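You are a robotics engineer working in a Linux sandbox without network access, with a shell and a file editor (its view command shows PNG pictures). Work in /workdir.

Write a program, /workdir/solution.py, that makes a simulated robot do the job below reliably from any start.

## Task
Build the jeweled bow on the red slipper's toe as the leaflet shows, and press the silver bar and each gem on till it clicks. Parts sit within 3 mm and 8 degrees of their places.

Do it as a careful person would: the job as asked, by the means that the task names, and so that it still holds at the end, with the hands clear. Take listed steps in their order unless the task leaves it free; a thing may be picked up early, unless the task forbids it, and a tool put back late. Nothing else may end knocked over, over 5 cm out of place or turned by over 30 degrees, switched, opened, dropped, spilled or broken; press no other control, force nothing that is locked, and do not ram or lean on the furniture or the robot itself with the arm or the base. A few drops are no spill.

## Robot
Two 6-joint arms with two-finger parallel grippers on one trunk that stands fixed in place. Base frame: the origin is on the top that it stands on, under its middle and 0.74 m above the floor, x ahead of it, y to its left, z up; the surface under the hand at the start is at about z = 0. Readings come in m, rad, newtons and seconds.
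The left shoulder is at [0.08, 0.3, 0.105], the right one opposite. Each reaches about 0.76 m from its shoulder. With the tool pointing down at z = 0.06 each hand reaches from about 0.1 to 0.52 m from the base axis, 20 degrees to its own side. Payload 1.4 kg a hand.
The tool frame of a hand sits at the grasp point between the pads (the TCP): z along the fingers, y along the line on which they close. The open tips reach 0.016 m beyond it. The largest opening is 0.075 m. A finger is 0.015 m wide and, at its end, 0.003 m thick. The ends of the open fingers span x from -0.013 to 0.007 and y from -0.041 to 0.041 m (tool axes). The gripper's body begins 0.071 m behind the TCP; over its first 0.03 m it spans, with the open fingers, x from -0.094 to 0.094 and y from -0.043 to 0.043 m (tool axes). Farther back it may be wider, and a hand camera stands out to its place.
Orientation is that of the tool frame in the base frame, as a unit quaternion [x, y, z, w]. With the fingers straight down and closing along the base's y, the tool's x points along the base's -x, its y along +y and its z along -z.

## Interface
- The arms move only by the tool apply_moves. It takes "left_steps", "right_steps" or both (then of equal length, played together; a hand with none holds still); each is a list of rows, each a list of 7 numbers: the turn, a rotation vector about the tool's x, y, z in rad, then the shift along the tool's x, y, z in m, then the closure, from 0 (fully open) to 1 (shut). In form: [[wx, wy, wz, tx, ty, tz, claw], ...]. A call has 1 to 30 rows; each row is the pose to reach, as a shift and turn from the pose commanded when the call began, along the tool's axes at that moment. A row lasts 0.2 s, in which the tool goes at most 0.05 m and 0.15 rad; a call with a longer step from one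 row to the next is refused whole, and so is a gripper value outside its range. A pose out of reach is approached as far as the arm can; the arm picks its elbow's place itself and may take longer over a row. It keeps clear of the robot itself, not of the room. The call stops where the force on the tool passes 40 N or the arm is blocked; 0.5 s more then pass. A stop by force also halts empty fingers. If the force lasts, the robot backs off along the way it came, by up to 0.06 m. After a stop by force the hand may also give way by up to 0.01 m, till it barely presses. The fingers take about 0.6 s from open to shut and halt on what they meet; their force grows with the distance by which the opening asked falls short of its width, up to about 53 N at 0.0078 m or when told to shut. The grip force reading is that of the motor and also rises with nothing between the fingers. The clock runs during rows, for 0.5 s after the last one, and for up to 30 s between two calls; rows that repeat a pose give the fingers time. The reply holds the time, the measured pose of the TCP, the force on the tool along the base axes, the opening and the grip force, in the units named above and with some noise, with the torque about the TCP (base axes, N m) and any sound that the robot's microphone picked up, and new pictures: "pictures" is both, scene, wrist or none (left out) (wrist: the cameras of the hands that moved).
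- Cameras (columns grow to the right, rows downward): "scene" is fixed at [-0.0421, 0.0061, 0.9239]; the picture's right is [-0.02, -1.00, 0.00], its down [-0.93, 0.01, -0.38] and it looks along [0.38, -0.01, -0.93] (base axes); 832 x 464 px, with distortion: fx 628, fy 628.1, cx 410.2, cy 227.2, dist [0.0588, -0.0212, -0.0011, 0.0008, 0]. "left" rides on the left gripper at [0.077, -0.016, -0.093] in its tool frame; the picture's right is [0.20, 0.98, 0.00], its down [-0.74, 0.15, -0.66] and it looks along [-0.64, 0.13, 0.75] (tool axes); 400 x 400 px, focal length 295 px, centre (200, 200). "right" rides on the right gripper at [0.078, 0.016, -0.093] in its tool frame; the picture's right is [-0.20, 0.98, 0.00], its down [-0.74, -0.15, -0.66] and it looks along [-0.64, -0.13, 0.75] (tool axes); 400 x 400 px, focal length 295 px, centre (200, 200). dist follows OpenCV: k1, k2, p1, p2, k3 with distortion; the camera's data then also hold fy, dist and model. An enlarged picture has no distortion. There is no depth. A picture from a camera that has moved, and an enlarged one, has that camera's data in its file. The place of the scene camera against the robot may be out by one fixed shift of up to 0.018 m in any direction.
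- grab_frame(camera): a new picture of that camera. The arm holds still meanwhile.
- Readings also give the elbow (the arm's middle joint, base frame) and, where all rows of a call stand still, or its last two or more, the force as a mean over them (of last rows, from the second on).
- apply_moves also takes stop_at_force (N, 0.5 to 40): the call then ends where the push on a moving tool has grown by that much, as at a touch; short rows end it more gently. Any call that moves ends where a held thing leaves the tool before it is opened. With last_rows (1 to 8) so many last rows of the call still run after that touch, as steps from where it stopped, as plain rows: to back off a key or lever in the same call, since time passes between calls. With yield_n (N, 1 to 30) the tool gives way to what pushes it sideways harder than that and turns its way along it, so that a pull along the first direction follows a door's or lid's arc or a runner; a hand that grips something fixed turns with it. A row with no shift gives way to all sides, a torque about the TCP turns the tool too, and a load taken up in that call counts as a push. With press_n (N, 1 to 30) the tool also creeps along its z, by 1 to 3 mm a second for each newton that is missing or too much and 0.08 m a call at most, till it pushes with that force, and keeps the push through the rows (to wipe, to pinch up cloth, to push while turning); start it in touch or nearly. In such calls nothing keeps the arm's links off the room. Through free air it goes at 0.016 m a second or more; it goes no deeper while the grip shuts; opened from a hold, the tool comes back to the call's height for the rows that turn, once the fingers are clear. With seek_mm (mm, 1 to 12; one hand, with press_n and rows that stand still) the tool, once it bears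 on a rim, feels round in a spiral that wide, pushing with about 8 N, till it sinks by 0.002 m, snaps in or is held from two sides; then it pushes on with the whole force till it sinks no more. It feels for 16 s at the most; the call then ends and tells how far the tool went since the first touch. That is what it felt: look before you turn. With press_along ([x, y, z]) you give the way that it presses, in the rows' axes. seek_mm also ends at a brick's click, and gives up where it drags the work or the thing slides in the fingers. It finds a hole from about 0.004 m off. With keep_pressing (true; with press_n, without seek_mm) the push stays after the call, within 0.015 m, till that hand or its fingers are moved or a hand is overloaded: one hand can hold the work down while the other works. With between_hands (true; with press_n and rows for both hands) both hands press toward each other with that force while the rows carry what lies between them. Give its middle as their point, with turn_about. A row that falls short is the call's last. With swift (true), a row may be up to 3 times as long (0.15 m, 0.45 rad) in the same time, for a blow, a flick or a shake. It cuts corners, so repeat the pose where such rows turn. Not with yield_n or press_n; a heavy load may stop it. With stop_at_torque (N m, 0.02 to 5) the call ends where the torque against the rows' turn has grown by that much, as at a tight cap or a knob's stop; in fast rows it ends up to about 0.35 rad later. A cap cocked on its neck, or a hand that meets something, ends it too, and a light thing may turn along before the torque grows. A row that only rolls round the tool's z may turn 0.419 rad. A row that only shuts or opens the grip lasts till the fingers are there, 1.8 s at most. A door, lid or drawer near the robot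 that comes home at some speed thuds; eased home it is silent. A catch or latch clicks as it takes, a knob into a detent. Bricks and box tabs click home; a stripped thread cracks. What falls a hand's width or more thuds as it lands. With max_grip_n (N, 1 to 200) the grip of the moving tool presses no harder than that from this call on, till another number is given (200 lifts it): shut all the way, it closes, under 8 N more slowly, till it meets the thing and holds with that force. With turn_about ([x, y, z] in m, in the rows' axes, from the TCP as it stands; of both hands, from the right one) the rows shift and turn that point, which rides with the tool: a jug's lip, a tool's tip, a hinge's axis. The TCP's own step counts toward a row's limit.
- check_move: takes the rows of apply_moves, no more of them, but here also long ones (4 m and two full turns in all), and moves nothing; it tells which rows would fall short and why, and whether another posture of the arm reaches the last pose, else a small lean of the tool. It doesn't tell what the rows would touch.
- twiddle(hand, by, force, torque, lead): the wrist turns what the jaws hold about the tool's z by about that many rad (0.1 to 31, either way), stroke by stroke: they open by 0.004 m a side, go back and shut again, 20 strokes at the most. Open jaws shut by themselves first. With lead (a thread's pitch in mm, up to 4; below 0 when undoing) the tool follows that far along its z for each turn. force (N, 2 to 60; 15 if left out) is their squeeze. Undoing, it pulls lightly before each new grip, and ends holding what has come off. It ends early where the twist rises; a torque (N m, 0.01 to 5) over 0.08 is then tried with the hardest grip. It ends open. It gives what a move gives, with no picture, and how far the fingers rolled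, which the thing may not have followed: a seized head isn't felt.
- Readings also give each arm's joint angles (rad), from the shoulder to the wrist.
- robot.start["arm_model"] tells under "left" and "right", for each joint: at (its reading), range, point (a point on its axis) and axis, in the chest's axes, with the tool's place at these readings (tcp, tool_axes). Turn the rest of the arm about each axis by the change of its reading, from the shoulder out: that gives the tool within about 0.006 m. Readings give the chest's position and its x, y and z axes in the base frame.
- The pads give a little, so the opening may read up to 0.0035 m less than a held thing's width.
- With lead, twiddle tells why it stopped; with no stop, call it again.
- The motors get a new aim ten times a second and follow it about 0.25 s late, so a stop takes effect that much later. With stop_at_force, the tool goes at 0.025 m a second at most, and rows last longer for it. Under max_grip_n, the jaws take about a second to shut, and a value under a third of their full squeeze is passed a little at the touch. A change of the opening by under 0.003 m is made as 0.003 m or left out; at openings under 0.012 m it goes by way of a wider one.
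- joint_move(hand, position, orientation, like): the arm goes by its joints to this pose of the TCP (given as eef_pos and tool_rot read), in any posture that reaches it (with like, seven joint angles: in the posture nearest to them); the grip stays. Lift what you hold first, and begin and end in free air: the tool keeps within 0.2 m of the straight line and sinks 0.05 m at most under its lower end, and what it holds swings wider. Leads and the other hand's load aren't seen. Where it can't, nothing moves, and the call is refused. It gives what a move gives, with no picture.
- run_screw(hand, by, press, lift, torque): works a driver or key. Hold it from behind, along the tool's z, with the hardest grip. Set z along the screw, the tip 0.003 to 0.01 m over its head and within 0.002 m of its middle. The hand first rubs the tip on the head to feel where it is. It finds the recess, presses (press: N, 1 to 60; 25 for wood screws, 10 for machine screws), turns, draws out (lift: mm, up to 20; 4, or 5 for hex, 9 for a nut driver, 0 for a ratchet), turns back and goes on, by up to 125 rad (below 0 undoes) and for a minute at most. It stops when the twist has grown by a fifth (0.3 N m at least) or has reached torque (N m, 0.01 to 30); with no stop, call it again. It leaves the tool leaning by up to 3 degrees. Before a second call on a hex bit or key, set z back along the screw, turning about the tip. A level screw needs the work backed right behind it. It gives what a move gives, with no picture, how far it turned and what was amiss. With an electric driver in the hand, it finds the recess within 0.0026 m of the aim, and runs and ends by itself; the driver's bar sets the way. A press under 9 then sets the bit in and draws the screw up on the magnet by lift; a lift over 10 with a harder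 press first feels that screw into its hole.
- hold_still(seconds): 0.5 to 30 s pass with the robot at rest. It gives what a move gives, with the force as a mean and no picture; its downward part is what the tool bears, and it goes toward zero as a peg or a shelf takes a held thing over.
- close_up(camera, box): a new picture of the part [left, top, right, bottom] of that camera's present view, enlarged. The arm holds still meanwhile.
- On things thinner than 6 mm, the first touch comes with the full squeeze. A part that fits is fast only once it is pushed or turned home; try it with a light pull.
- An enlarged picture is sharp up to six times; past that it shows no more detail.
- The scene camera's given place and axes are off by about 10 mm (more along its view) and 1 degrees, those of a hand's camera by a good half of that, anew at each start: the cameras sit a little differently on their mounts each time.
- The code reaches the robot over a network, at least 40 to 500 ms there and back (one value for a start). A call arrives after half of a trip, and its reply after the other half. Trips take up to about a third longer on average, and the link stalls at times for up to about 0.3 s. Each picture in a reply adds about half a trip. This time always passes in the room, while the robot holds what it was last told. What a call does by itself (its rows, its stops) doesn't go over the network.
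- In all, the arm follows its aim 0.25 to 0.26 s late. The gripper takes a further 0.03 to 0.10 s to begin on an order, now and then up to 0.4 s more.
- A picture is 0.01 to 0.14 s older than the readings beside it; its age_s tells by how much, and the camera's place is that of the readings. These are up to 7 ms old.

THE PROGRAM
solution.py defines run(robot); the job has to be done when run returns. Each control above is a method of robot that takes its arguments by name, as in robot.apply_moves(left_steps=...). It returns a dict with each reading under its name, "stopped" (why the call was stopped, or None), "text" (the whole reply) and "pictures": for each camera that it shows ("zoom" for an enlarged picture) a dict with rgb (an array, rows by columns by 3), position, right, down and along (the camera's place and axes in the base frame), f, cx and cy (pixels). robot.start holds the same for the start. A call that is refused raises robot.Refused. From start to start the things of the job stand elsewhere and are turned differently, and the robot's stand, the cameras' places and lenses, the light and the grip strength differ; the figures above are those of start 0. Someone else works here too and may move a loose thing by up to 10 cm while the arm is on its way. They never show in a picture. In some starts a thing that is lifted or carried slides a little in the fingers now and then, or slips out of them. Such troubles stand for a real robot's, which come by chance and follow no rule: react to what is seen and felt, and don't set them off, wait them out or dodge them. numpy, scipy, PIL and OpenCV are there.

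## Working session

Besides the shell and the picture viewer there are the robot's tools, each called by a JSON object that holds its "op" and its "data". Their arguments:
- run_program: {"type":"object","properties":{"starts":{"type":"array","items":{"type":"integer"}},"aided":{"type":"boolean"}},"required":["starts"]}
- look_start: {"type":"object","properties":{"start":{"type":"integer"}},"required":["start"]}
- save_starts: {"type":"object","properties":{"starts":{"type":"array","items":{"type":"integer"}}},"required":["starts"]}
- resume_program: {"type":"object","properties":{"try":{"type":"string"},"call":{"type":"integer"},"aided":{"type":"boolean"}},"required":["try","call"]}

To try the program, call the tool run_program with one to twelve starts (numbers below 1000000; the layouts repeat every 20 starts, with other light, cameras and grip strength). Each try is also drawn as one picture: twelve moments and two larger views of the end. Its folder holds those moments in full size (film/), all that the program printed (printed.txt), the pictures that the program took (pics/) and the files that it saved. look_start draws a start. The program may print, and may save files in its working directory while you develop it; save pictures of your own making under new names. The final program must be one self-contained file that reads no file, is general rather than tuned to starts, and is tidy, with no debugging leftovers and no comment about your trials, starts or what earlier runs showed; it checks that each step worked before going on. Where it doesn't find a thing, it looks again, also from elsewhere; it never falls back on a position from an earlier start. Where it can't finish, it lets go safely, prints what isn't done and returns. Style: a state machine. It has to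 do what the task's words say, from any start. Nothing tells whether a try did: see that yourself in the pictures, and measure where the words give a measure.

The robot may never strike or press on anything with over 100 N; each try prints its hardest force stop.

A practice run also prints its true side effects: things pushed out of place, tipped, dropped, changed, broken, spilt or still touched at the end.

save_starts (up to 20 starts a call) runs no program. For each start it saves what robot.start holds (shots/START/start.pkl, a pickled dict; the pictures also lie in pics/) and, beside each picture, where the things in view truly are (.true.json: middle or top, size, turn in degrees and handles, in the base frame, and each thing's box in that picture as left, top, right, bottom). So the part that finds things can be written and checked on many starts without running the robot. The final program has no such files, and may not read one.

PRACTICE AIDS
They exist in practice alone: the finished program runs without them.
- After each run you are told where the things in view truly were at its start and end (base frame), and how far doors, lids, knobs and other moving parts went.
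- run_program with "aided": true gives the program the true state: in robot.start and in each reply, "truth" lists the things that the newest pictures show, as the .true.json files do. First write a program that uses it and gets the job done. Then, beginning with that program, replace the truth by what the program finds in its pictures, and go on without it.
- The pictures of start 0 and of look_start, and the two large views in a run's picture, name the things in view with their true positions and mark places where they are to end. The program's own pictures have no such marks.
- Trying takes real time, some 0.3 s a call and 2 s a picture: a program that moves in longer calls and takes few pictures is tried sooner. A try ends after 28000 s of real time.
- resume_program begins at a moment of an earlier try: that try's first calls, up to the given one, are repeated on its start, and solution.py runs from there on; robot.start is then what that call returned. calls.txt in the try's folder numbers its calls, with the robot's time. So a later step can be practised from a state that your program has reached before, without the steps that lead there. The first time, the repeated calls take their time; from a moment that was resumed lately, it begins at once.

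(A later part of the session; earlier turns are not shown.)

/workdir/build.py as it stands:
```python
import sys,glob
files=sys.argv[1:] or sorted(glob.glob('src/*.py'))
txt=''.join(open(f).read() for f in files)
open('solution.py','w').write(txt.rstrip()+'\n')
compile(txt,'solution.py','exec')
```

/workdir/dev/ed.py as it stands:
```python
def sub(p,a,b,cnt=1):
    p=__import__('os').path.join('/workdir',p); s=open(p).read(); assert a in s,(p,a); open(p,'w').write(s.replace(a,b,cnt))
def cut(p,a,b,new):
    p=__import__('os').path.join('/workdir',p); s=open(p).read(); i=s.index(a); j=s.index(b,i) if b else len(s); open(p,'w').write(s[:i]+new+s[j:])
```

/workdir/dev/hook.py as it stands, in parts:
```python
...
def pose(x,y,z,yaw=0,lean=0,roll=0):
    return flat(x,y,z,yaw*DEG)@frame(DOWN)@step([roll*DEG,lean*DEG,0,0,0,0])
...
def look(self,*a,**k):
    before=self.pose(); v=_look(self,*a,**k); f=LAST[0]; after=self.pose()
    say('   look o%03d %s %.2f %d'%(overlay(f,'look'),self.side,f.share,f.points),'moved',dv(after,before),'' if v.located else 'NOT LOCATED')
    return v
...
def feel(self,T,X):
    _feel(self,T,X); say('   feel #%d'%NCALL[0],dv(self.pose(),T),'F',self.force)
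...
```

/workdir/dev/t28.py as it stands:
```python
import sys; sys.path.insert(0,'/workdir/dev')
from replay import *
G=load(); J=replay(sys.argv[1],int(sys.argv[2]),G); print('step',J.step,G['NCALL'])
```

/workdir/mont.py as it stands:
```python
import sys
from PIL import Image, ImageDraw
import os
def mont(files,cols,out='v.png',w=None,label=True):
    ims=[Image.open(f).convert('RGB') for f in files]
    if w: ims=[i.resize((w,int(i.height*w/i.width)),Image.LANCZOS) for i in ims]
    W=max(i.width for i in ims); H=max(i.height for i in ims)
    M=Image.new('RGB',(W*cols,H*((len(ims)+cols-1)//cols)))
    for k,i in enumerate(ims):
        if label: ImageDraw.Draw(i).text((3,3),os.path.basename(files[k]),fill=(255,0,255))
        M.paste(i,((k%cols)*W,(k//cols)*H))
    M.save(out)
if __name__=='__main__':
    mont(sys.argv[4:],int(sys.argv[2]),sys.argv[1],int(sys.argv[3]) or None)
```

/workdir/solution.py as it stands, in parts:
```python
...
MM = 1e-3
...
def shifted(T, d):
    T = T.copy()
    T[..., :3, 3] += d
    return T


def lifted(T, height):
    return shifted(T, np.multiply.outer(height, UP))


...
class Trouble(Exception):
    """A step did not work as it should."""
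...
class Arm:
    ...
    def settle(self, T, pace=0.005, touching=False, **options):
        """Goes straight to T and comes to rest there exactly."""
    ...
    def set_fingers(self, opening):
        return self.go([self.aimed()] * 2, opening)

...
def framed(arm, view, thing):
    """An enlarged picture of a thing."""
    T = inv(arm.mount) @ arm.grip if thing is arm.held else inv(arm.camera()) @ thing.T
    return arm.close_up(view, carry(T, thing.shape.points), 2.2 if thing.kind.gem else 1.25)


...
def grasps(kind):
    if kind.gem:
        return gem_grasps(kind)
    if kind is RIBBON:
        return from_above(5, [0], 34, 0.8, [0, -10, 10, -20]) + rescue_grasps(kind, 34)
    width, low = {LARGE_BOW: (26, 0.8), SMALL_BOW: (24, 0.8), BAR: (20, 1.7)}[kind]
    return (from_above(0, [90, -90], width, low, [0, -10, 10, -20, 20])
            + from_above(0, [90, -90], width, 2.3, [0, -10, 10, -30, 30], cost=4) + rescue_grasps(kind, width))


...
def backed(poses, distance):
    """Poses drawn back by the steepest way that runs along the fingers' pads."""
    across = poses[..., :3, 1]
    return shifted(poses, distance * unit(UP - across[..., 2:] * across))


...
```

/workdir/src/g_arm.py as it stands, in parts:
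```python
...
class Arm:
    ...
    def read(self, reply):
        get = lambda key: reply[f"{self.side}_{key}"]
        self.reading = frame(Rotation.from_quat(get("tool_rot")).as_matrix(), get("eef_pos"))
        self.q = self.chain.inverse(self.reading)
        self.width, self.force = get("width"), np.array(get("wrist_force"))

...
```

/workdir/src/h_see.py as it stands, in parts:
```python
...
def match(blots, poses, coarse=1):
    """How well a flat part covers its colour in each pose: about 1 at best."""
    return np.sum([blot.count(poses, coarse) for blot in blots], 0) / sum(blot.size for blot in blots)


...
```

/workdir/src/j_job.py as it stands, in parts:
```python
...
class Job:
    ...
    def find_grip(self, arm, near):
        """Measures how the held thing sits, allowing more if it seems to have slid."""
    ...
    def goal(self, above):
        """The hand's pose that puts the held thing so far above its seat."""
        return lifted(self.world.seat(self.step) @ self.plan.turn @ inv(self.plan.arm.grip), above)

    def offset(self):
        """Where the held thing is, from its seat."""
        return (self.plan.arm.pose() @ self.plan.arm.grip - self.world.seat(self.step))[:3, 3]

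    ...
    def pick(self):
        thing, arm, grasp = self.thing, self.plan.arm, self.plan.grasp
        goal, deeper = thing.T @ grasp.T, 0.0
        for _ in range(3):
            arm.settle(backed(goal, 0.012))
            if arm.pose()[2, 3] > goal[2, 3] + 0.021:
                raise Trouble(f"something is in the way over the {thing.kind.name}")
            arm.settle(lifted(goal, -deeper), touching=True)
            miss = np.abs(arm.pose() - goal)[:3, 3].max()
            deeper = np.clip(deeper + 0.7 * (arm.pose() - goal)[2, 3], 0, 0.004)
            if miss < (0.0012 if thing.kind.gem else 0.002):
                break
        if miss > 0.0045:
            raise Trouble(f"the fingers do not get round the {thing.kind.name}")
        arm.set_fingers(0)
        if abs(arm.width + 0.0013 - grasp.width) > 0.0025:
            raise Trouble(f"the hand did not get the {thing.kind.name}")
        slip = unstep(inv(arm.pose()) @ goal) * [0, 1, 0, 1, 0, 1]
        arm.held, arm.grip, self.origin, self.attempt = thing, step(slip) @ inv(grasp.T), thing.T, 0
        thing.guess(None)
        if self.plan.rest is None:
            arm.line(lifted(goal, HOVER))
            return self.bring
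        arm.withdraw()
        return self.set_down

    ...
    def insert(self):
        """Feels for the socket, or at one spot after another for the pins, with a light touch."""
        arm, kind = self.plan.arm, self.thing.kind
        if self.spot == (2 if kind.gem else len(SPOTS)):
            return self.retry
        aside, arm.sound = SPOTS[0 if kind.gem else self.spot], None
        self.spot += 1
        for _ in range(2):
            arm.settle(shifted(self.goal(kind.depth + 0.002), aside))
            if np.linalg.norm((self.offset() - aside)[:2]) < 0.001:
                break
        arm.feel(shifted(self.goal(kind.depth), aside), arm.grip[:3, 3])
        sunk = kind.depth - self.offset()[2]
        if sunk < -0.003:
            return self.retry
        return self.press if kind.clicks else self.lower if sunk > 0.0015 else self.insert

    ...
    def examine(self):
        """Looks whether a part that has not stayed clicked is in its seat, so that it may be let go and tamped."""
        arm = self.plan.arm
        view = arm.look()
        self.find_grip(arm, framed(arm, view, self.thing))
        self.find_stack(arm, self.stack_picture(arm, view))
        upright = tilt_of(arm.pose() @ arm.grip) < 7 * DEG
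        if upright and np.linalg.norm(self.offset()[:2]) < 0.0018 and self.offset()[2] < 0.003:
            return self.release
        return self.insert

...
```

{"op": "run_program", "data": {"starts": [419,1019,1002,402,1027,1099]}}

```text
start 419: the program ran to its end; ended at 524 s after 203 calls; force stops 0; side effects: none; picture: runs/036_start419/film.png
truly, at the start (base frame, m): ribbon tail piece middle [0.295, 0.335, 0.023], turned -90.0 degrees; large bow middle [0.425, 0.4, 0.024], turned -90.0 degrees; small bow middle [0.435, 0.02, 0.023], turned -90.0 degrees; setting bar middle [0.31, 0.43, 0.024], turned 0.0 degrees; round gem middle [0.413, 0.315, 0.018], turned -64.0 degrees; flat glitter slipper middle [0.36, 0.21, 0.048], turned -90.0 degrees; bow work board middle [0.36, 0.21, 0.014], turned -90.0 degrees; bow leaflet middle [0.606, 0.26, 0.133], turned -87.0 degrees
truly, at the end (base frame, m): ribbon tail piece middle [0.278, 0.212, 0.064], turned -91.0 degrees; large bow middle [0.298, 0.212, 0.07], turned -91.0 degrees; small bow middle [0.298, 0.212, 0.077], turned -90.0 degrees; setting bar middle [0.298, 0.212, 0.085], turned -91.0 degrees; square gem middle [0.298, 0.212, 0.092], turned -91.0 degrees; round gem middle [0.298, 0.193, 0.092], turned -77.0 degrees; round gem middle [0.298, 0.232, 0.092], turned -167.0 degrees; round gem middle [0.299, 0.249, 0.092], turned -76.0 degrees; round gem middle [0.297, 0.175, 0.092], turned -107.0 degrees; flat glitter slipper middle [0.36, 0.211, 0.048], turned -91.0 degrees; bow work board middle [0.36, 0.21, 0.014], turned -90.0 degrees; bow leaflet middle [0.606, 0.26, 0.133], turned -87.0 degrees

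start 1019: the program ran to its end; ended at 506 s after 219 calls; force stops 0; side effects: none; picture: runs/036_start1019/film.png
truly, at the start (base frame, m): ribbon tail piece middle [0.295, 0.335, 0.023], turned -90.0 degrees; large bow middle [0.425, 0.4, 0.024], turned -90.0 degrees; small bow middle [0.435, 0.02, 0.023], turned -90.0 degrees; setting bar middle [0.31, 0.43, 0.024], turned 0.0 degrees; square gem middle [0.398, 0.097, 0.018], turned -144.0 degrees; round gem middle [0.413, 0.315, 0.018], turned -64.0 degrees; flat glitter slipper middle [0.36, 0.21, 0.048], turned -90.0 degrees; bow work board middle [0.36, 0.21, 0.014], turned -90.0 degrees; bow leaflet middle [0.606, 0.26, 0.133], turned -87.0 degrees
truly, at the end (base frame, m): ribbon tail piece middle [0.278, 0.212, 0.064], turned -91.0 degrees; large bow middle [0.298, 0.212, 0.07], turned -91.0 degrees; small bow middle [0.298, 0.212, 0.077], turned -91.0 degrees; setting bar middle [0.298, 0.212, 0.085], turned -91.0 degrees; square gem middle [0.298, 0.212, 0.092], turned 179.0 degrees; round gem middle [0.298, 0.192, 0.092], turned -77.0 degrees; round gem middle [0.298, 0.231, 0.092], turned -166.0 degrees; round gem middle [0.297, 0.175, 0.092], turned -77.0 degrees; flat glitter slipper middle [0.36, 0.21, 0.048], turned -91.0 degrees; bow work board middle [0.36, 0.21, 0.014], turned -90.0 degrees; bow leaflet middle [0.606, 0.26, 0.133], turned -87.0 degrees

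start 1002: the program ran to its end; ended at 497 s after 207 calls; force stops 0; side effects: none; picture: runs/036_start1002/film.png
truly, at the start (base frame, m): ribbon tail piece middle [0.295, 0.335, 0.023], turned -90.0 degrees; large bow middle [0.425, 0.4, 0.024], turned -90.0 degrees; small bow middle [0.435, 0.02, 0.023], turned -90.0 degrees; setting bar middle [0.31, 0.43, 0.024], turned 0.0 degrees; square gem middle [0.409, 0.286, 0.018], turned -69.0 degrees; round gem middle [0.293, -0.042, 0.021], turned -75.0 degrees; round gem middle [0.326, -0.066, 0.018], turned -170.0 degrees; round gem middle [0.233, -0.019, 0.006], turned -88.0 degrees; flat glitter slipper middle [0.36, 0.21, 0.048], turned -90.0 degrees; bow work board middle [0.36, 0.21, 0.014], turned -90.0 degrees; bow leaflet middle [0.607, 0.225, 0.133], turned -86.0 degrees
truly, at the end (base frame, m): ribbon tail piece middle [0.279, 0.21, 0.064], turned -91.0 degrees; large bow middle [0.299, 0.21, 0.07], turned -91.0 degrees; small bow middle [0.299, 0.21, 0.077], turned -91.0 degrees; setting bar middle [0.298, 0.21, 0.085], turned -91.0 degrees; square gem middle [0.298, 0.21, 0.092], turned -1.0 degrees; round gem middle [0.298, 0.19, 0.092], turned -46.0 degrees; round gem middle [0.299, 0.229, 0.092], turned -106.0 degrees; round gem middle [0.299, 0.247, 0.092], turned -166.0 degrees; round gem middle [0.298, 0.173, 0.092], turned -136.0 degrees; flat glitter slipper middle [0.36, 0.209, 0.048], turned -91.0 degrees; bow work board middle [0.36, 0.21, 0.014], turned -90.0 degrees; bow leaflet middle [0.607, 0.225, 0.133], turned -86.0 degrees

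start 402: the program ran to its end; ended at 507 s after 223 calls; force stops 0; side effects: none; picture: runs/036_start402/film.png
truly, at the start (base frame, m): ribbon tail piece middle [0.295, 0.335, 0.023], turned -90.0 degrees; large bow middle [0.425, 0.4, 0.024], turned -90.0 degrees; setting bar middle [0.31, 0.43, 0.024], turned 0.0 degrees; square gem middle [0.409, 0.286, 0.018], turned -69.0 degrees; round gem middle [0.293, -0.042, 0.021], turned -75.0 degrees; round gem middle [0.326, -0.066, 0.018], turned -170.0 degrees; round gem middle [0.233, -0.019, 0.006], turned -88.0 degrees; flat glitter slipper middle [0.36, 0.21, 0.048], turned -90.0 degrees; bow work board middle [0.36, 0.21, 0.014], turned -90.0 degrees; bow leaflet middle [0.607, 0.225, 0.133], turned -86.0 degrees
truly, at the end (base frame, m): ribbon tail piece middle [0.274, 0.212, 0.064], turned -92.0 degrees; large bow middle [0.295, 0.212, 0.07], turned -92.0 degrees; small bow middle [0.294, 0.212, 0.077], turned -92.0 degrees; setting bar middle [0.294, 0.212, 0.085], turned -92.0 degrees; square gem middle [0.294, 0.212, 0.092], turned -1.0 degrees; round gem middle [0.293, 0.192, 0.092], turned -48.0 degrees; round gem middle [0.295, 0.231, 0.092], turned -107.0 degrees; round gem middle [0.296, 0.249, 0.092], turned -167.0 degrees; round gem middle [0.293, 0.175, 0.092], turned -18.0 degrees; flat glitter slipper middle [0.356, 0.209, 0.048], turned -92.0 degrees; bow work board middle [0.36, 0.21, 0.014], turned -90.0 degrees; bow leaflet middle [0.607, 0.225, 0.133], turned -86.0 degrees

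start 1027: the program ran to its end; ended at 577 s after 235 calls; force stops 0; side effects: none; picture: runs/036_start1027/film.png
truly, at the start (base frame, m): ribbon tail piece middle [0.295, 0.335, 0.023], turned -90.0 degrees; large bow middle [0.425, 0.4, 0.024], turned -90.0 degrees; small bow middle [0.435, 0.02, 0.023], turned -90.0 degrees; setting bar middle [0.31, 0.43, 0.024], turned 0.0 degrees; round gem middle [0.32, -0.018, 0.021], turned -66.0 degrees; flat glitter slipper middle [0.36, 0.21, 0.048], turned -90.0 degrees; bow work board middle [0.36, 0.21, 0.014], turned -90.0 degrees; bow leaflet middle [0.62, 0.23, 0.133], turned -88.0 degrees
truly, at the end (base frame, m): ribbon tail piece middle [0.278, 0.21, 0.064], turned -90.0 degrees; large bow middle [0.298, 0.21, 0.07], turned -90.0 degrees; small bow middle [0.298, 0.21, 0.077], turned -90.0 degrees; setting bar middle [0.298, 0.211, 0.085], turned -90.0 degrees; square gem middle [0.298, 0.211, 0.092], turned -1.0 degrees; round gem middle [0.298, 0.191, 0.092], turned -166.0 degrees; round gem middle [0.298, 0.23, 0.092], turned 134.0 degrees; round gem middle [0.298, 0.174, 0.092], turned -76.0 degrees; round gem middle [0.298, 0.248, 0.092], turned -165.0 degrees; flat glitter slipper middle [0.36, 0.21, 0.048], turned -90.0 degrees; bow work board middle [0.36, 0.21, 0.014], turned -90.0 degrees; bow leaflet middle [0.62, 0.23, 0.133], turned -88.0 degrees

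start 1099: the program ran to its end; ended at 609 s after 239 calls; force stops 0; side effects: none; picture: runs/036_start1099/film.png
truly, at the start (base frame, m): ribbon tail piece middle [0.295, 0.335, 0.023], turned -90.0 degrees; large bow middle [0.425, 0.4, 0.024], turned -90.0 degrees; small bow middle [0.435, 0.02, 0.023], turned -90.0 degrees; setting bar middle [0.31, 0.43, 0.024], turned 0.0 degrees; round gem middle [0.386, -0.039, 0.018], turned 149.0 degrees; round gem middle [0.413, 0.315, 0.018], turned -64.0 degrees; flat glitter slipper middle [0.36, 0.21, 0.048], turned -90.0 degrees; bow work board middle [0.36, 0.21, 0.014], turned -90.0 degrees; bow leaflet middle [0.606, 0.26, 0.133], turned -87.0 degrees
truly, at the end (base frame, m): ribbon tail piece middle [0.277, 0.209, 0.064], turned -89.0 degrees; large bow middle [0.297, 0.21, 0.07], turned -90.0 degrees; small bow middle [0.297, 0.21, 0.077], turned -90.0 degrees; setting bar middle [0.297, 0.21, 0.085], turned -91.0 degrees; square gem middle [0.297, 0.21, 0.092], turned 179.0 degrees; round gem middle [0.297, 0.191, 0.092], turned -64.0 degrees; round gem middle [0.298, 0.23, 0.092], turned -166.0 degrees; round gem middle [0.297, 0.173, 0.092], turned -76.0 degrees; round gem middle [0.298, 0.247, 0.092], turned -76.0 degrees; flat glitter slipper middle [0.359, 0.209, 0.048], turned -91.0 degrees; bow work board middle [0.36, 0.21, 0.014], turned -90.0 degrees; bow leaflet middle [0.606, 0.26, 0.133], turned -87.0 degrees
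Setback: something is in the way over the green gem
```

```bash
cd /workdir && cp -r src keep/src_036 && sed -n 310,362p runs/028_start416/trace.txt | cut -c1-165; echo ......; grep -n -B14 -A10 '!!' runs/036_start1099/trace.txt | cut -c1-165
```

```text
   stack o070 0.87 178 plate [-61.69  -1.41   0.78]
INSERT step 8 #202 t 479
   settle #203 l to [-61.62 -39.89 108.61] off [-0.05 -0.58 -0.1   0.06  0.06 -0.17] F [-0.3  0.8 -0.4] w 11.2 
   feel #204 [ 1.86 -2.04  0.68 -0.33 -0.35  0.15] F [-0.3 -0.1  4.5]
PRESS step 8 #204 t 486
     push #205 [-0.03  0.46 -0.46 -0.03  0.2  -0.02] F [ 0.4 -0.9 10.1] w 11.2  
     push #206 [-0.03  1.04 -0.95 -0.03  0.19  0.05] F [-0.3 -3.  16.2] w 11.2  
     push #207 [-0.75  1.65 -2.88  0.04  0.43  0.13] F [-0.1 -1.9 22.2] w 11.2  
     push #208 [-0.    0.95  0.12 -0.42 -0.38 -0.03] F [0.  0.7 0.4] w 11.2  
EXAMINE step 8 #208 t 493
   look o071 left 1.00 249 moved [ 0.03 -0.03 -0.03 -0.01 -0.01 -0.06] 
   held o072 0.53 75 moved [-1.05 -0.3   0.36  0.29  1.62 10.42] at [ 0.82  0.2  18.92]
   held o073 0.56 72 moved [-2.16  0.19  1.72 -1.39  2.28 22.12] at [-0.29  0.69 20.29]
   stack o074 0.86 176 plate [-61.67  -1.4    0.74]
INSERT step 8 #211 t 493
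RETRY step 8 #211 t 493
   line #212 l to [-59.73 -41.01 118.93] off [-0.95  0.29 -2.33 -0.04  0.05 -0.1 ] F [-0.3  0.4 -2.5] w 11.2 
ALIGN step 8 #212 t 496
   settle #213 l to [-61.29 -38.3  113.94] off [ 0.09 -0.33  0.26 -0.04 -0.27  0.11] F [ 0.9 -0.3  0.2] w 11.2 
   look o075 left 0.99 248 moved [ 0.06 -0.03 -0.    0.    0.01  0.03] 
   held o076 0.89 157 moved [-0.64 -0.1   0.37  1.12 -1.84 12.3 ] at [ 0.19  0.1  19.29]
   stack o077 0.81 167 plate [-61.81  -1.45   0.63]
INSERT step 8 #215 t 498
   settle #216 l to [-61.6  -38.31 109.28] off [-1.13  0.26  0.5   0.04 -0.1   0.1 ] F [-0.4  1.8 -1.1] w 11.2 
   settle #217 l to [-61.6  -38.31 109.28] off [ 0.61  0.29  0.12 -0.04 -0.04 -0.39] F [ 0.2  0.  -0.5] w 11.2 
   feel #218 [ 0.53 -0.68 -1.45 -0.28 -0.11  0.1 ] F [-0.6  0.5  1.8]
PRESS step 8 #218 t 507
     push #219 [-0.13  0.11 -0.67  0.04  0.28 -0.  ] F [ 1.1 -0.7 10.1] w 11.2  
     push #220 [ 0.31  0.63 -1.89  0.29  0.21  0.11] F [ 0.3 -1.9 16.3] w 11.2  snap
     push #221 [ 0.34  0.27 -0.02 -0.1  -0.2  -0.02] F [ 1.7 -3.3  3.5] w 11.2  pop
EXAMINE step 8 #221 t 513
   look o078 left 0.99 247 moved [-0.01  0.09  0.04  0.03 -0.07  0.04] 
   held o079 0.58 77 moved [-0.7   0.16 -0.01  0.6  -2.78 30.57] at [-0.51  0.26 19.28]
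   held o080 0.80 134 moved [ 4.4  -0.68 -3.5   2.82  7.03 21.91] at [ 4.58 -0.58 15.79]
   stack o081 0.88 177 plate [-61.23  -1.78   0.86]
INSERT step 8 #224 t 513
   settle #225 l to [-60.37 -41.04 106.32] off [-0.85  3.37  0.46  0.95  0.12  0.31] F [-0.8  0.3 -1.1] w 11.2 
   settle #226 l to [-60.37 -41.04 106.32] off [-0.45  2.58 -0.11  0.71  0.02  0.07] F [-1.   0.4  1.4] w 11.2 
   feel #227 [-0.7   1.81  1.32  0.23  0.3  -0.13] F [-1.2  4.2  4.5]
PRESS step 8 #227 t 523
     push #228 [ 0.08  0.31 -0.85  0.24  0.18 -0.  ] F [-0.1  0.2 10.9] w 11.2  
     push #229 [ 0.33  1.77 -2.17  0.62  0.44 -0.03] F [-1.5 -2.3 17.5] w 11.2  
     push #230 [-0.62  3.16 -4.12  0.85  1.01  0.17] F [ 0.7 -1.6 23.3] w 11.2  
     push #231 [ 0.28  0.87  0.34 -0.17 -0.08 -0.03] F [-0.3  2.2  1.7] w 11.2  
EXAMINE step 8 #231 t 530
   look o082 left 1.00 250 moved [ 0.31  0.29 -0.    0.02 -0.04  0.01] 
   held o083 0.75 114 moved [-0.07 -0.16 -0.21  5.19 -2.08 29.01] at [ 4.52 -0.74 15.58]
   stack o084 0.88 186 plate [-61.32  -3.05   1.62]
INSERT step 8 #234 t 530
RETRY step 8 #234 t 530
   line #235 l to [-60.48 -38.07 116.1 ] off [ 1.22 -3.35 -2.11 -1.03 -0.28 -0.46] F [-1.   0.  -1.9] w 11.2 
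ALIGN step 8 #235 t 533
   settle #236 l to [-60.03 -42.64 111.05] off [ 2.34 -5.47  0.93 -1.85 -0.47 -0.41] F [ 1.2 -0.1  0.2] w 11.2 
......
235-THINK step 6 #147 t 378
236-   plan left cost 2.8 tool x [-0.42  0.84 -0.34] z [ 0.15 -0.31 -0.94] open 24 seat x [ 0.01  0.94 -0.34] 0.3s
237-   travel #148 r to [ -53.27 -505.03  192.51] off [ 4.77 -0.45 -2.21 -0.56 -0.02 -0.34] F [2.  0.2 0.2] w 49.8 
238-APPROACH step 6 #148 t 383
239-   travel #149 l to [  65.65 -295.67   51.38] off [ 1.08  6.84  4.46  0.3  -0.17  0.98] F [-6.7  6.5 -2.2] w 24.4 
240-   look o058 left 1.00 206 moved [ 0.15  0.22  0.05 -0.03 -0.05  0.04] 
241-   gem_pose green gem 2 mid [  68.28 -300.68    6.  ] tilt 0 az 0 miss 0.21 lead 0.46
242-   thing o059 green gem 0.93 191 moved [-0.34  0.27  0.    0.01 -0.   -1.61] at [  67.94 -300.41    6.25] tilt 0 yaw 11
243-PICK step 6 #151 t 388
244-   settle #152 l to [  65.55 -295.49   33.38] off [-0.31 -0.62 -0.1   0.12  0.03 -0.05] F [-0.7  0.7 -1.7] w 24.4 
245-   settle #153 l to [  65.55 -295.49   21.38] off [-0.91  1.35 -2.6   0.3   0.34 -0.02] F [-8.1  8.4 -2.6] w 24.4 
246-   settle #154 l to [  65.55 -295.49   33.38] off [-0.32 -0.6  -0.63 -0.03 -0.   -0.05] F [ 2.  -2.1  0.6] w 24.4 
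247-   settle #155 l to [  65.55 -295.49   21.38] off [-1.22  0.76 -0.78  0.12  0.03 -0.05] F [ 1.8 -1.5  0.4] w 24.4 
248-   settle #156 l to [  65.55 -295.49   33.38] off [ 0.44 -1.5   9.31 -0.59 -0.46  0.02] F [ 0.  -0.9  0.8] w 24.4 
249:  !! Trouble('something is in the way over the green gem')
250-RECOVER step 6 #156 t 406
251-LOCATE step 6 #156 t 406
252-   travel #157 l to [-55.76  86.76 192.66] off [ 3.57 -1.39 -2.57  0.21  0.1  -0.82] F [ 3.6 -0.7  2.1] w 24.4 
253-   travel #158 r to [  74.83 -303.     76.08] off [-2.11 -6.12  2.29 -0.01  0.54 -0.17] F [-3.7 -2.9 -1.2] w 49.8 
254-   look o060 right 0.99 166 moved [-0.08  0.24  0.18  0.05  0.01 -0.02] 
255-   gem_pose green gem 1 mid [  67.74 -300.5     6.25] tilt 0 az 0 miss 0.21 lead 0.37
256-   thing o061 green gem 0.91 177 moved [-0.1  -0.14  0.    0.02  0.04 -1.38] at [  67.64 -300.64    6.25] tilt 0 yaw 11
257-THINK step 6 #159 t 414
258-   plan left cost 2.8 tool x [-0.78  0.52 -0.34] z [ 0.28 -0.19 -0.94] open 24 seat x [ 0.01  0.94 -0.34] 0.3s
259-   travel #160 r to [ -53.46 -506.32  192.6 ] off [ 2.99  1.6  -1.35 -0.48 -0.46 -0.21] F [3.6 0.6 2.5] w 49.8 
```

```bash
cd /workdir && for s in 419 1019 1002 402 1027 1099; do echo $s; grep -m3 'look o' runs/036_start$s/trace.txt | cut -c1-120; grep 'look o' runs/036_start$s/trace.txt | awk '{print $4}' | sort -n | head -3 | tr '\n' ' '; echo; done; grep -n 'stack o\|^[A-Z]*ALIGN\|HEARD\|snap' runs/036_start402/trace.txt | cut -c1-130
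```

```text
419
   look o001 left 0.99 242 moved [18.39 62.78  1.8   0.27  1.97 -0.95] 
   look o002 left 0.97 226 moved [ 4.    1.14 -1.5   1.08  0.12  0.11] 
   look o003 left 1.00 180 moved [-0.52 -0.78 -0.55  0.08 -0.32 -0.09] 
0.88 0.89 0.92 
1019
   look o001 left 0.96 239 moved [  3.22 -15.43   3.66   0.17   1.53  -1.67] 
   look o002 left 0.99 246 moved [ 3.86  1.2  -0.07 -0.03 -0.12  0.01] 
   look o003 left 1.00 249 moved [ 1.58 -0.93 -1.11 -0.04  0.16  0.08] 
0.88 0.90 0.92 
1002
   look o001 left 0.97 235 moved [25.92 14.52  3.82  2.04  0.06 -1.47] 
   look o002 left 0.95 218 moved [ 7.06 -0.23 -0.65  1.63 -0.25  0.1 ] 
   look o003 left 0.99 245 moved [-2.24 -2.47 -0.05 -0.26  0.41 -0.15] 
0.84 0.91 0.91 
402
   look o001 left 0.98 244 moved [-22.83 -18.78   1.75   2.37   0.8   -3.52] 
   look o002 left 0.96 230 moved [ 3.8   1.36  1.84  0.28 -0.27 -0.05] 
   look o003 left 1.00 246 moved [ 1.19 -0.14  0.37 -0.07 -0.21  0.06] 
0.79 0.89 0.92 
1027
   look o001 left 0.97 242 moved [-4.71 20.93  1.31  1.2  -3.16  2.9 ] 
   look o002 left 0.99 245 moved [-5.33  0.26  0.6   0.29  0.36  0.18] 
   look o003 left 1.00 249 moved [-1.37 -1.59  0.42 -0.35  0.07 -0.07] 
0.87 0.88 0.89 
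1099
   look o001 left 0.98 244 moved [-13.61   2.9    1.08   0.45   1.43  -1.31] 
   look o002 left 1.00 246 moved [ 3.43  3.8   1.3  -0.24 -0.18  0.17] 
   look o003 left 0.98 237 moved [ 0.92 -0.07 -0.16  0.04  0.12  0.07] 
0.90 0.92 0.93 
12:   stack o004 0.96 240 plate [-61.92  -0.25   0.05]
25:ALIGN step 0 #19 t 45
39:   stack o010 0.86 169 plate [-62.1    0.13  -0.12]
52:ALIGN step 1 #36 t 83
67:   stack o017 0.96 226 plate [-62.84   1.96  -1.39]
81:ALIGN step 2 #54 t 124
95:   stack o023 0.88 200 plate [-62.77   1.38  -0.93]
108:ALIGN step 3 #71 t 164
112:   stack o028 0.91 159 plate [-62.96   1.42  -1.16]
138:     push #93 [-0.88 -0.7  -4.91 -0.04  0.01  0.21] F [-1.5  0.7 20.9] w 19.0  snap
160:ALIGN step 4 #106 t 241
164:   stack o035 0.82 177 plate [-63.79   1.23  -0.97]
170:     push #113 [-1.38  2.58 -2.73  0.88  0.64  0.5 ] F [ 1.3 -1.5 17.4] w 14.8  snap
195:ALIGN step 5 #128 t 286
200:   stack o043 0.67 159 plate [-64.62   1.7   -1.93]
201:   stack o044 0.75 164 plate [-64.64   1.64  -1.77]
207:     push #135 [-2.14  0.17 -3.14  0.4   0.34 -0.23] F [ 1.2  0.8 18. ] w 12.3  snap
231:ALIGN step 6 #151 t 339
235:   stack o051 0.87 188 plate [-64.68   2.45  -2.4 ]
241:     push #158 [-0.91 -0.12 -2.72  0.05  0.31 -0.26] F [-0.1 -1.8 17.2] w 12.3  snap
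287:ALIGN step 7 #190 t 433
291:   stack o064 0.75 147 plate [-64.84   2.27  -2.43]
297:     push #197 [-1.43 -0.73 -2.61  0.56  0.65 -0.01] F [ 1.1  1.9 16.5] w 11.3  snap
319:ALIGN step 8 #212 t 483
323:   stack o071 0.81 109 plate [-65.33   1.86  -3.02]
329:     push #219 [-1.4   2.31 -3.14  1.04  0.63  0.31] F [-1.2 -0.8 16.1] w 11.3  snap
```

```bash
cd /workdir && sed -n 286,310p runs/028_start416/trace.txt | cut -c1-165; cd runs/028_start416; python3 ../../mont.py ../../a.png 5 330 o069* o070* o072* o074* o076* o077* o079* o080* o083* o086*
```

```text
   settle #184 l to [  62.08 -263.09   44.41] off [-1.14  1.27 -1.51  0.23  0.17  0.03] F [-1.4  1.9 -0.7] w 22.4 
   settle #185 l to [  62.08 -263.09   32.41] off [ 1.09 -1.09  2.79 -0.54 -0.5   0.02] F [-0.6  1.3  1.2] w 22.4 
   settle #186 l to [  62.08 -263.09   44.41] off [ 0.47  0.08 -1.3   0.06  0.02  0.03] F [ 0.5 -0.7  0.2] w 22.4 
   settle #187 l to [  62.08 -263.09   30.45] off [-0.7   0.21  1.08 -0.03 -0.06  0.03] F [-2.6  3.5 -1. ] w 22.4 
   line #189 l to [  62.08 -263.09   62.41] off [-1.06  0.9  -7.08  0.69  0.47 -0.05] F [-0.6  0.4 -2.4] w 11.2 
BRING step 8 #189 t 458
   travel #190 l to [-60.98 -38.74 129.75] off [ 2.79 -3.16  0.82 -0.3  -0.5  -0.23] F [ 0.7 -2.1  1. ] w 11.2 
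ALIGN step 8 #190 t 462
   settle #191 l to [-60.98 -38.74 114.75] off [-0.71  0.05 -0.76 -0.05  0.05  0.2 ] F [ 0.6 -0.3 -0.4] w 11.2 
   look o064 left 1.00 249 moved [ 0.22  0.01 -0.24  0.   -0.1  -0.  ] 
   held o065 0.83 139 moved [-0.41  0.14 -0.15  0.2   0.66  0.35] at [-0.12  0.14 19.6 ]
   stack o066 0.84 180 plate [-61.83  -1.58   0.77]
INSERT step 8 #193 t 465
   settle #194 l to [-61.54 -38.39 109.6 ] off [ 0.21 -0.65 -0.35 -0.1  -0.11 -0.07] F [ 0.3 -0.2  0.6] w 11.2 
   feel #195 [ 1.84 -2.01 -0.3  -0.42 -0.28 -0.07] F [0.2 0.4 3.5]
PRESS step 8 #195 t 471
     push #196 [-0.01  0.37 -0.45 -0.02  0.03  0.23] F [-1.6  0.5  9.5] w 11.2  
     push #197 [-0.04  0.68 -0.98  0.13  0.2   0.3 ] F [-0.1 -1.8 17.1] w 11.2  
     push #198 [-1.21  1.18 -3.53  0.36  0.45  0.43] F [ 2.2 -3.  22.6] w 11.2  
     push #199 [ 0.2   0.48 -0.3  -0.17 -0.45  0.33] F [-0.8  0.6  0.5] w 11.2  
EXAMINE step 8 #199 t 479
   look o067 left 1.00 249 moved [-0.39 -0.2   0.1  -0.04  0.04 -0.09] 
   held o068 0.53 79 moved [ 1.99  0.36 -1.04  0.54  0.95 37.27] at [ 1.87  0.5  18.56]
   held o069 0.50 85 moved [ 4.48 -0.5  -3.27  3.7  10.98 14.86] at [ 4.37 -0.35 16.33]
   stack o070 0.87 178 plate [-61.69  -1.41   0.78]
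```

View /workdir/a.png

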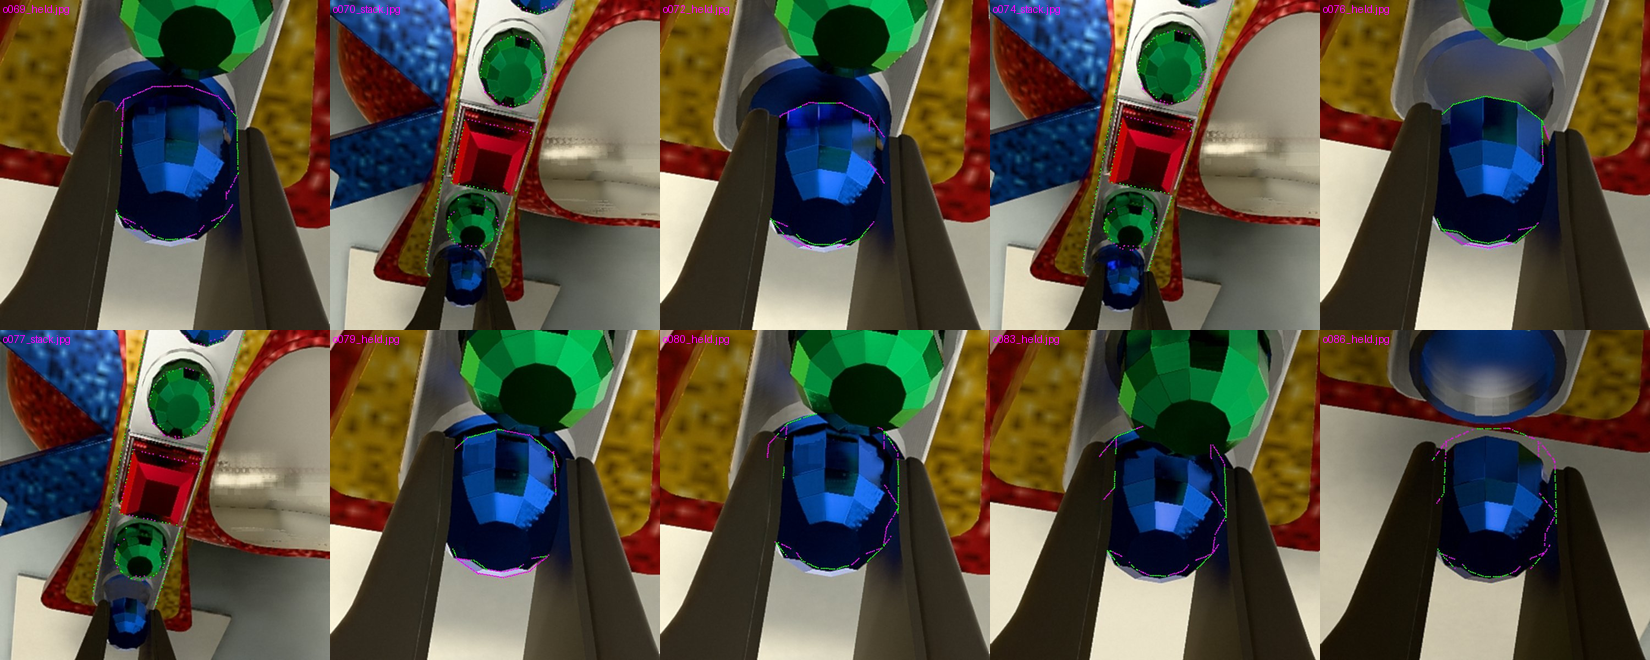

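```bash
cd /workdir && cat > dev/t33.py <<'EOF'
# gem insertions: offset after feel against outcome
import glob,re,numpy as np
np.set_printoptions(precision=1,suppress=True,linewidth=200)
R=[]
for d in sorted(glob.glob('runs/02[5-9]_start*')+glob.glob('runs/03[6-9]_start*')+glob.glob('runs/0[4-9]?_start*')):
    try: L=open(d+'/trace.txt').read().split('\n')
    except: continue
    step=0
    for i,l in enumerate(L):
        m=re.match(r'[A-Z_]+ step (\d+)',l)
        if m: step=int(m[1])
        if l.startswith('   feel') and step>=4:
            v=np.array(re.findall(r'\[(.*?)\]',l)[0].split(),float); s=np.array(re.findall(r'\[(.*?)\]',L[i-1])[1].split(),float)
            j=i+2; out=''; n=0
            while L[j].startswith('     push'): out+=' '.join(re.findall('snap|pop',L[j])); j+=1; n+=1
            R.append((d[5:],step,v[:3],s[:3],out or ('none' if n else 'nopress'),n-1,L[j].split()[0]))
print(len(R))
lat=np.array([np.hypot(*r[2][:2]) for r in R]); ok=np.array([r[4]=='snap' for r in R])
for a,b in ((0,.5),(.5,1),(1,1.5),(1.5,2),(2,2.5),(2.5,9)): k=(lat>=a)&(lat<b); print(a,b,k.sum(),ok[k].sum())
for r,o,l in zip(R,ok,lat):
    if not o or l>1.8: print(*r)
EOF
python3 dev/t33.py
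```

```text
175
0 0.5 23 21
0.5 1 60 57
1 1.5 52 46
1.5 2 27 21
2 2.5 10 7
2.5 9 3 0
026_start218 7 [-0.3  2.  -2.9] [-0.  -0.6  0.3] none 3 EXAMINE
026_start301 5 [1.4 0.4 0.1] [ 0.1  0.2 -0.2] none 3 EXAMINE
026_start301 5 [-0.1  1.3 -1.6] [-0.2 -0.  -0.1] none 3 EXAMINE
026_start313 5 [ 0.4 -0.8 -1.4] [0.5 0.5 0.1] snappop 2 EXAMINE
026_start313 8 [ 1.  -1.5 -1.5] [ 0.7 -0.3  0.6] snap 2 RELEASE
026_start315 6 [ 1.8 -1.6 -1.5] [-0.4 -0.3  0.1] snap 2 RELEASE
026_start315 8 [ 1.2 -1.7  0.1] [-0.4  0.2 -0.3] none 3 EXAMINE
027_start400 4 [-0.3  1.  -0. ] [ 0.4 -0.6  1. ] none 3 EXAMINE
027_start402 5 [-1.3  2.2 -2.1] [-0.3 -0.3  0.3] none 3 EXAMINE
027_start403 8 [ 1.4 -1.4 -2. ] [-0.1 -0.1  0.4] snap 2 RELEASE
027_start404 7 [-0.7 -1.3 -3.1] [ 0.7  0.1 -0.1] none 3 EXAMINE
027_start408 7 [-1.1  0.3 -2. ] [-0.4 -0.3 -0.2] none 3 EXAMINE
027_start410 4 [-0.7  2.  -1.3] [ 0.4 -0.1  0.5] snap 2 RELEASE
027_start411 8 [ 1.8 -0.9  0.2] [ 0.2 -0.  -0.2] none 3 EXAMINE
028_start400 4 [-0.4  1.1 -0.7] [-0.8  0.6  0.8] none 3 EXAMINE
028_start402 4 [-0.6  1.5 -2.1] [-0.7 -0.  -0.3] none 3 EXAMINE
028_start402 6 [ 0.2 -0.2 -1.4] [-0.3  0.6 -0.4] snappop 2 EXAMINE
028_start410 4 [ 1.4 -1.1 -0.2] [ 0.2 -0.1 -1. ] none 3 EXAMINE
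028_start410 5 [ 0.7  2.1 -3.1] [-0.2 -0.7  0.1] snap 2 RELEASE
028_start413 5 [-0.1  1.7  0.2] [-0.1  0.1  0.1] none 3 EXAMINE
028_start416 6 [ 1.2 -1.9 -1.5] [ 0.1 -0.1  0.3] snap 2 RELEASE
028_start416 8 [ 1.8 -2.  -0.3] [ 0.2 -0.7 -0.3] none 3 EXAMINE
028_start416 8 [ 1.9 -2.   0.7] [-0.1 -0.6 -0.1] none 3 EXAMINE
028_start416 8 [ 0.5 -0.7 -1.4] [0.6 0.3 0.1] snappop 2 EXAMINE
028_start416 8 [-0.7  1.8  1.3] [-0.5  2.6 -0.1] none 3 EXAMINE
028_start416 8 [ 1.  -1.4  3.4] [ 0.8 -1.9  1.8] nopress -1 line
028_start416 8 [ 1.3 -1.2  0.1] [ 0.4 -0.2  0.4] none 3 EXAMINE
028_start418 7 [-0.4  1.9 -2. ] [-0.5  0.3 -0.7] snap 2 RELEASE
036_start1002 4 [-0.9  1.9 -1.4] [-2.  -0.3 -0.8] snap 2 RELEASE
036_start1002 5 [-1.8  1.2 -2.1] [-0.1  0.1 -0.1] snap 2 RELEASE
036_start1019 6 [0.1 0.6 0.2] [ 0.3 -0.1 -1.1] none 3 EXAMINE
036_start1027 7 [ 0.3  1.9 -2.1] [0.4 0.  0.2] snap 2 RELEASE
036_start1099 6 [-0.1  0.1 -0.7] [ 0.3 -0.3 -0.9] none 3 EXAMINE
036_start402 4 [-1.4  1.2 -1.9] [-0.2  0.1  0.3] snap 2 RELEASE
036_start402 5 [-0.5  2.3 -1.7] [-0.7  0.3 -0.3] snap 2 RELEASE
```

```bash
cd /workdir && grep -n -A22 'def insert' keep/src_021/j_job.py; grep -n -A16 'def feel\|def seek\|def press' keep/src_021/g_arm.py; cat > dev/t34.py <<'EOF'
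import glob,re,numpy as np,collections
C=collections.defaultdict(lambda:[0,0])
for d in sorted(glob.glob('runs/0[2-9]?_start*')):
    try: L=open(d+'/trace.txt').read().split('\n')
    except: continue
    seen=set()
    for i,l in enumerate(L):
        m=re.match(r'PRESS step (\d+)',l)
        if m and int(m[1])>=4 and m[1] not in seen:
            seen.add(m[1]); j=i+1; out=''
            while L[j].startswith('   '): out+=' '.join(re.findall('snap|pop',L[j])); j+=1
            C[d[5:8]][0]+=1; C[d[5:8]][1]+=out=='snap'
print(dict(C))
EOF
python3 dev/t34.py
```

```text
285:    def insert(self):
286-        """Feels for the pins or the socket with a light touch, in ever wider rings."""
287-        arm, kind = self.plan.arm, self.thing.kind
288-        arm.feel(self.goal(kind.depth), arm.grip[:3, 3], RINGS[self.ring])
289-        self.ring += 1
290-        sunk, last = kind.depth - self.offset()[2], self.ring == len(RINGS)
291-        if kind.clicks and (kind.gem or last or sunk > 0.0012) and sunk > -0.003:
292-            return self.press
293-        if not kind.clicks and sunk > 0.002:
294-            return self.lower
295-        return self.retry if last or sunk < -0.003 else self.insert
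296-
297-    def lower(self):
298-        """Slides the part down the pins."""
299-        self.world.move_stack(shifted(self.world.plate, self.offset() * [0.6, 0.6, 0]))
300-        self.plan.arm.settle(self.goal(-0.001), touching=True)
301-        return self.release if self.offset()[2] < 0.004 else self.retry
302-
303-    def press(self):
304-        arm, kind = self.plan.arm, self.thing.kind
305-        arm.press(arm.grip[:3, 3], self.way(), kind.pushes)
306-        if arm.clicked:
307-            return self.release
312:    def feel(self, T, X, radius):
313-        """Circles once about the pose T while the tool's point X bears down lightly."""
314-        turn = np.linspace(0, 2 * np.pi, int(radius / 0.00025) + 7)
315-        rise = np.minimum(np.arange(1, len(turn) + 1) / 3, 1)
316-        path = [self.bearing(self.reach(shifted(T, [radius * np.cos(a), radius * np.sin(a), 0])), X, -TOUCH * s * UP)
317-                for a, s in zip(turn, rise)]
318-        self.go(self.shivering(path + path[-1:] * 2, 3))
319-        self.slack = np.zeros(6)
320-
321:    def press(self, X, way, pushes):
322-        """Pushes with the tool's point X, harder step by step, till there is a click; then eases off."""
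323-        touch = self.q
324-        for force in pushes:
325-            if self.clicked:
326-                break
327-            a, b = self.aimed(), self.bearing(self.q, X, force * way)
328-            if self.play(list(self.shivering([a + (b - a) * min(k / 4, 1) for k in range(1, 8)])))["stopped"]:
329-                break
330-        eased = self.joints(shifted(self.pose(touch), -0.002 * UP)) if self.clicked else touch
331-        self.go(self.sweep([self.aimed(), eased], 0.7))
332-
333-    # ----- seeing
334-
335-    def view_of(self, picture):
336-        view = View(picture)
337-        view.set_white(self.white)
{'020': [30, 25], '021': [60, 54], '022': [17, 17], '026': [20, 16], '027': [59, 54], '028': [55, 49], '036': [30, 28]}
```

```bash
cd /workdir && cat > /tmp/e.py <<'EOF'
exec(open('/workdir/dev/ed.py').read())
sub('src/j_job.py','''        arm.feel(shifted(self.goal(kind.depth), aside), arm.grip[:3, 3])
        sunk''','''        if kind.gem:
            arm.settle(self.goal(kind.depth - 0.002), touching=True)
        if self.offset()[2] > kind.depth - 0.001:
            arm.feel(shifted(self.goal(kind.depth), aside), arm.grip[:3, 3])
        sunk''')
sub('src/j_job.py','''        """Looks whether a part that has not stayed clicked is in its seat, so that it may be let go and tamped."""
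        arm = self.plan.arm
        view = arm.look()
        self.find_grip(arm, framed(arm, view, self.thing))
''','''        """Looks whether a part that has not stayed clicked is in its seat, so that it may be let go and
        tamped. A gem runs into its mirror image there, so its grip is not measured anew."""
        arm = self.plan.arm
        view = arm.look()
        if not self.thing.kind.gem:
            self.find_grip(arm, framed(arm, view, self.thing))
''')
cut('src/j_job.py','        goal, deeper = thing.T @ grasp.T, 0.0','        arm.set_fingers(0)\n        if abs','''        goal, deeper = thing.T @ grasp.T, 0.0
        for leeway in np.array([1.2, 1.6, 2.2, 4]) * MM + (not thing.kind.gem) * 0.0008:
            arm.settle(backed(goal, 0.012))
            if arm.pose()[2, 3] < goal[2, 3] + 0.021:
                arm.settle(lifted(goal, -deeper), touching=True)
                if np.abs(arm.pose() - goal)[:3, 3].max() < leeway:
                    break
                deeper = np.clip(deeper + 0.7 * (arm.pose() - goal)[2, 3], 0, 0.004)
        else:
            raise Trouble(f"the fingers do not get round the {thing.kind.name}")
''')
EOF
python3 /tmp/e.py; grep -n -A24 'def pick' src/j_job.py; python3 build.py src/*.py dev/hook.py; python3 -c "import ast;ast.parse(open('solution.py').read())"; OMP_NUM_THREADS=1 python3 dev/t28.py runs/036_start419 30 | tail -2
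```

```text
245:    def pick(self):
246-        thing, arm, grasp = self.thing, self.plan.arm, self.plan.grasp
247-        goal, deeper = thing.T @ grasp.T, 0.0
248-        for leeway in np.array([1.2, 1.6, 2.2, 4]) * MM + (not thing.kind.gem) * 0.0008:
249-            arm.settle(backed(goal, 0.012))
250-            if arm.pose()[2, 3] < goal[2, 3] + 0.021:
251-                arm.settle(lifted(goal, -deeper), touching=True)
252-                if np.abs(arm.pose() - goal)[:3, 3].max() < leeway:
253-                    break
254-                deeper = np.clip(deeper + 0.7 * (arm.pose() - goal)[2, 3], 0, 0.004)
255-        else:
256-            raise Trouble(f"the fingers do not get round the {thing.kind.name}")
257-        arm.set_fingers(0)
258-        if abs(arm.width + 0.0013 - grasp.width) > 0.0025:
259-            raise Trouble(f"the hand did not get the {thing.kind.name}")
260-        slip = unstep(inv(arm.pose()) @ goal) * [0, 1, 0, 1, 0, 1]
261-        arm.held, arm.grip, self.origin, self.attempt = thing, step(slip) @ inv(grasp.T), thing.T, 0
262-        thing.guess(None)
263-        if self.plan.rest is None:
264-            arm.line(lifted(goal, HOVER))
265-            return self.bring
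266-        arm.withdraw()
267-        return self.set_down
268-
269-    def set_down(self):
step 1 [31]
```

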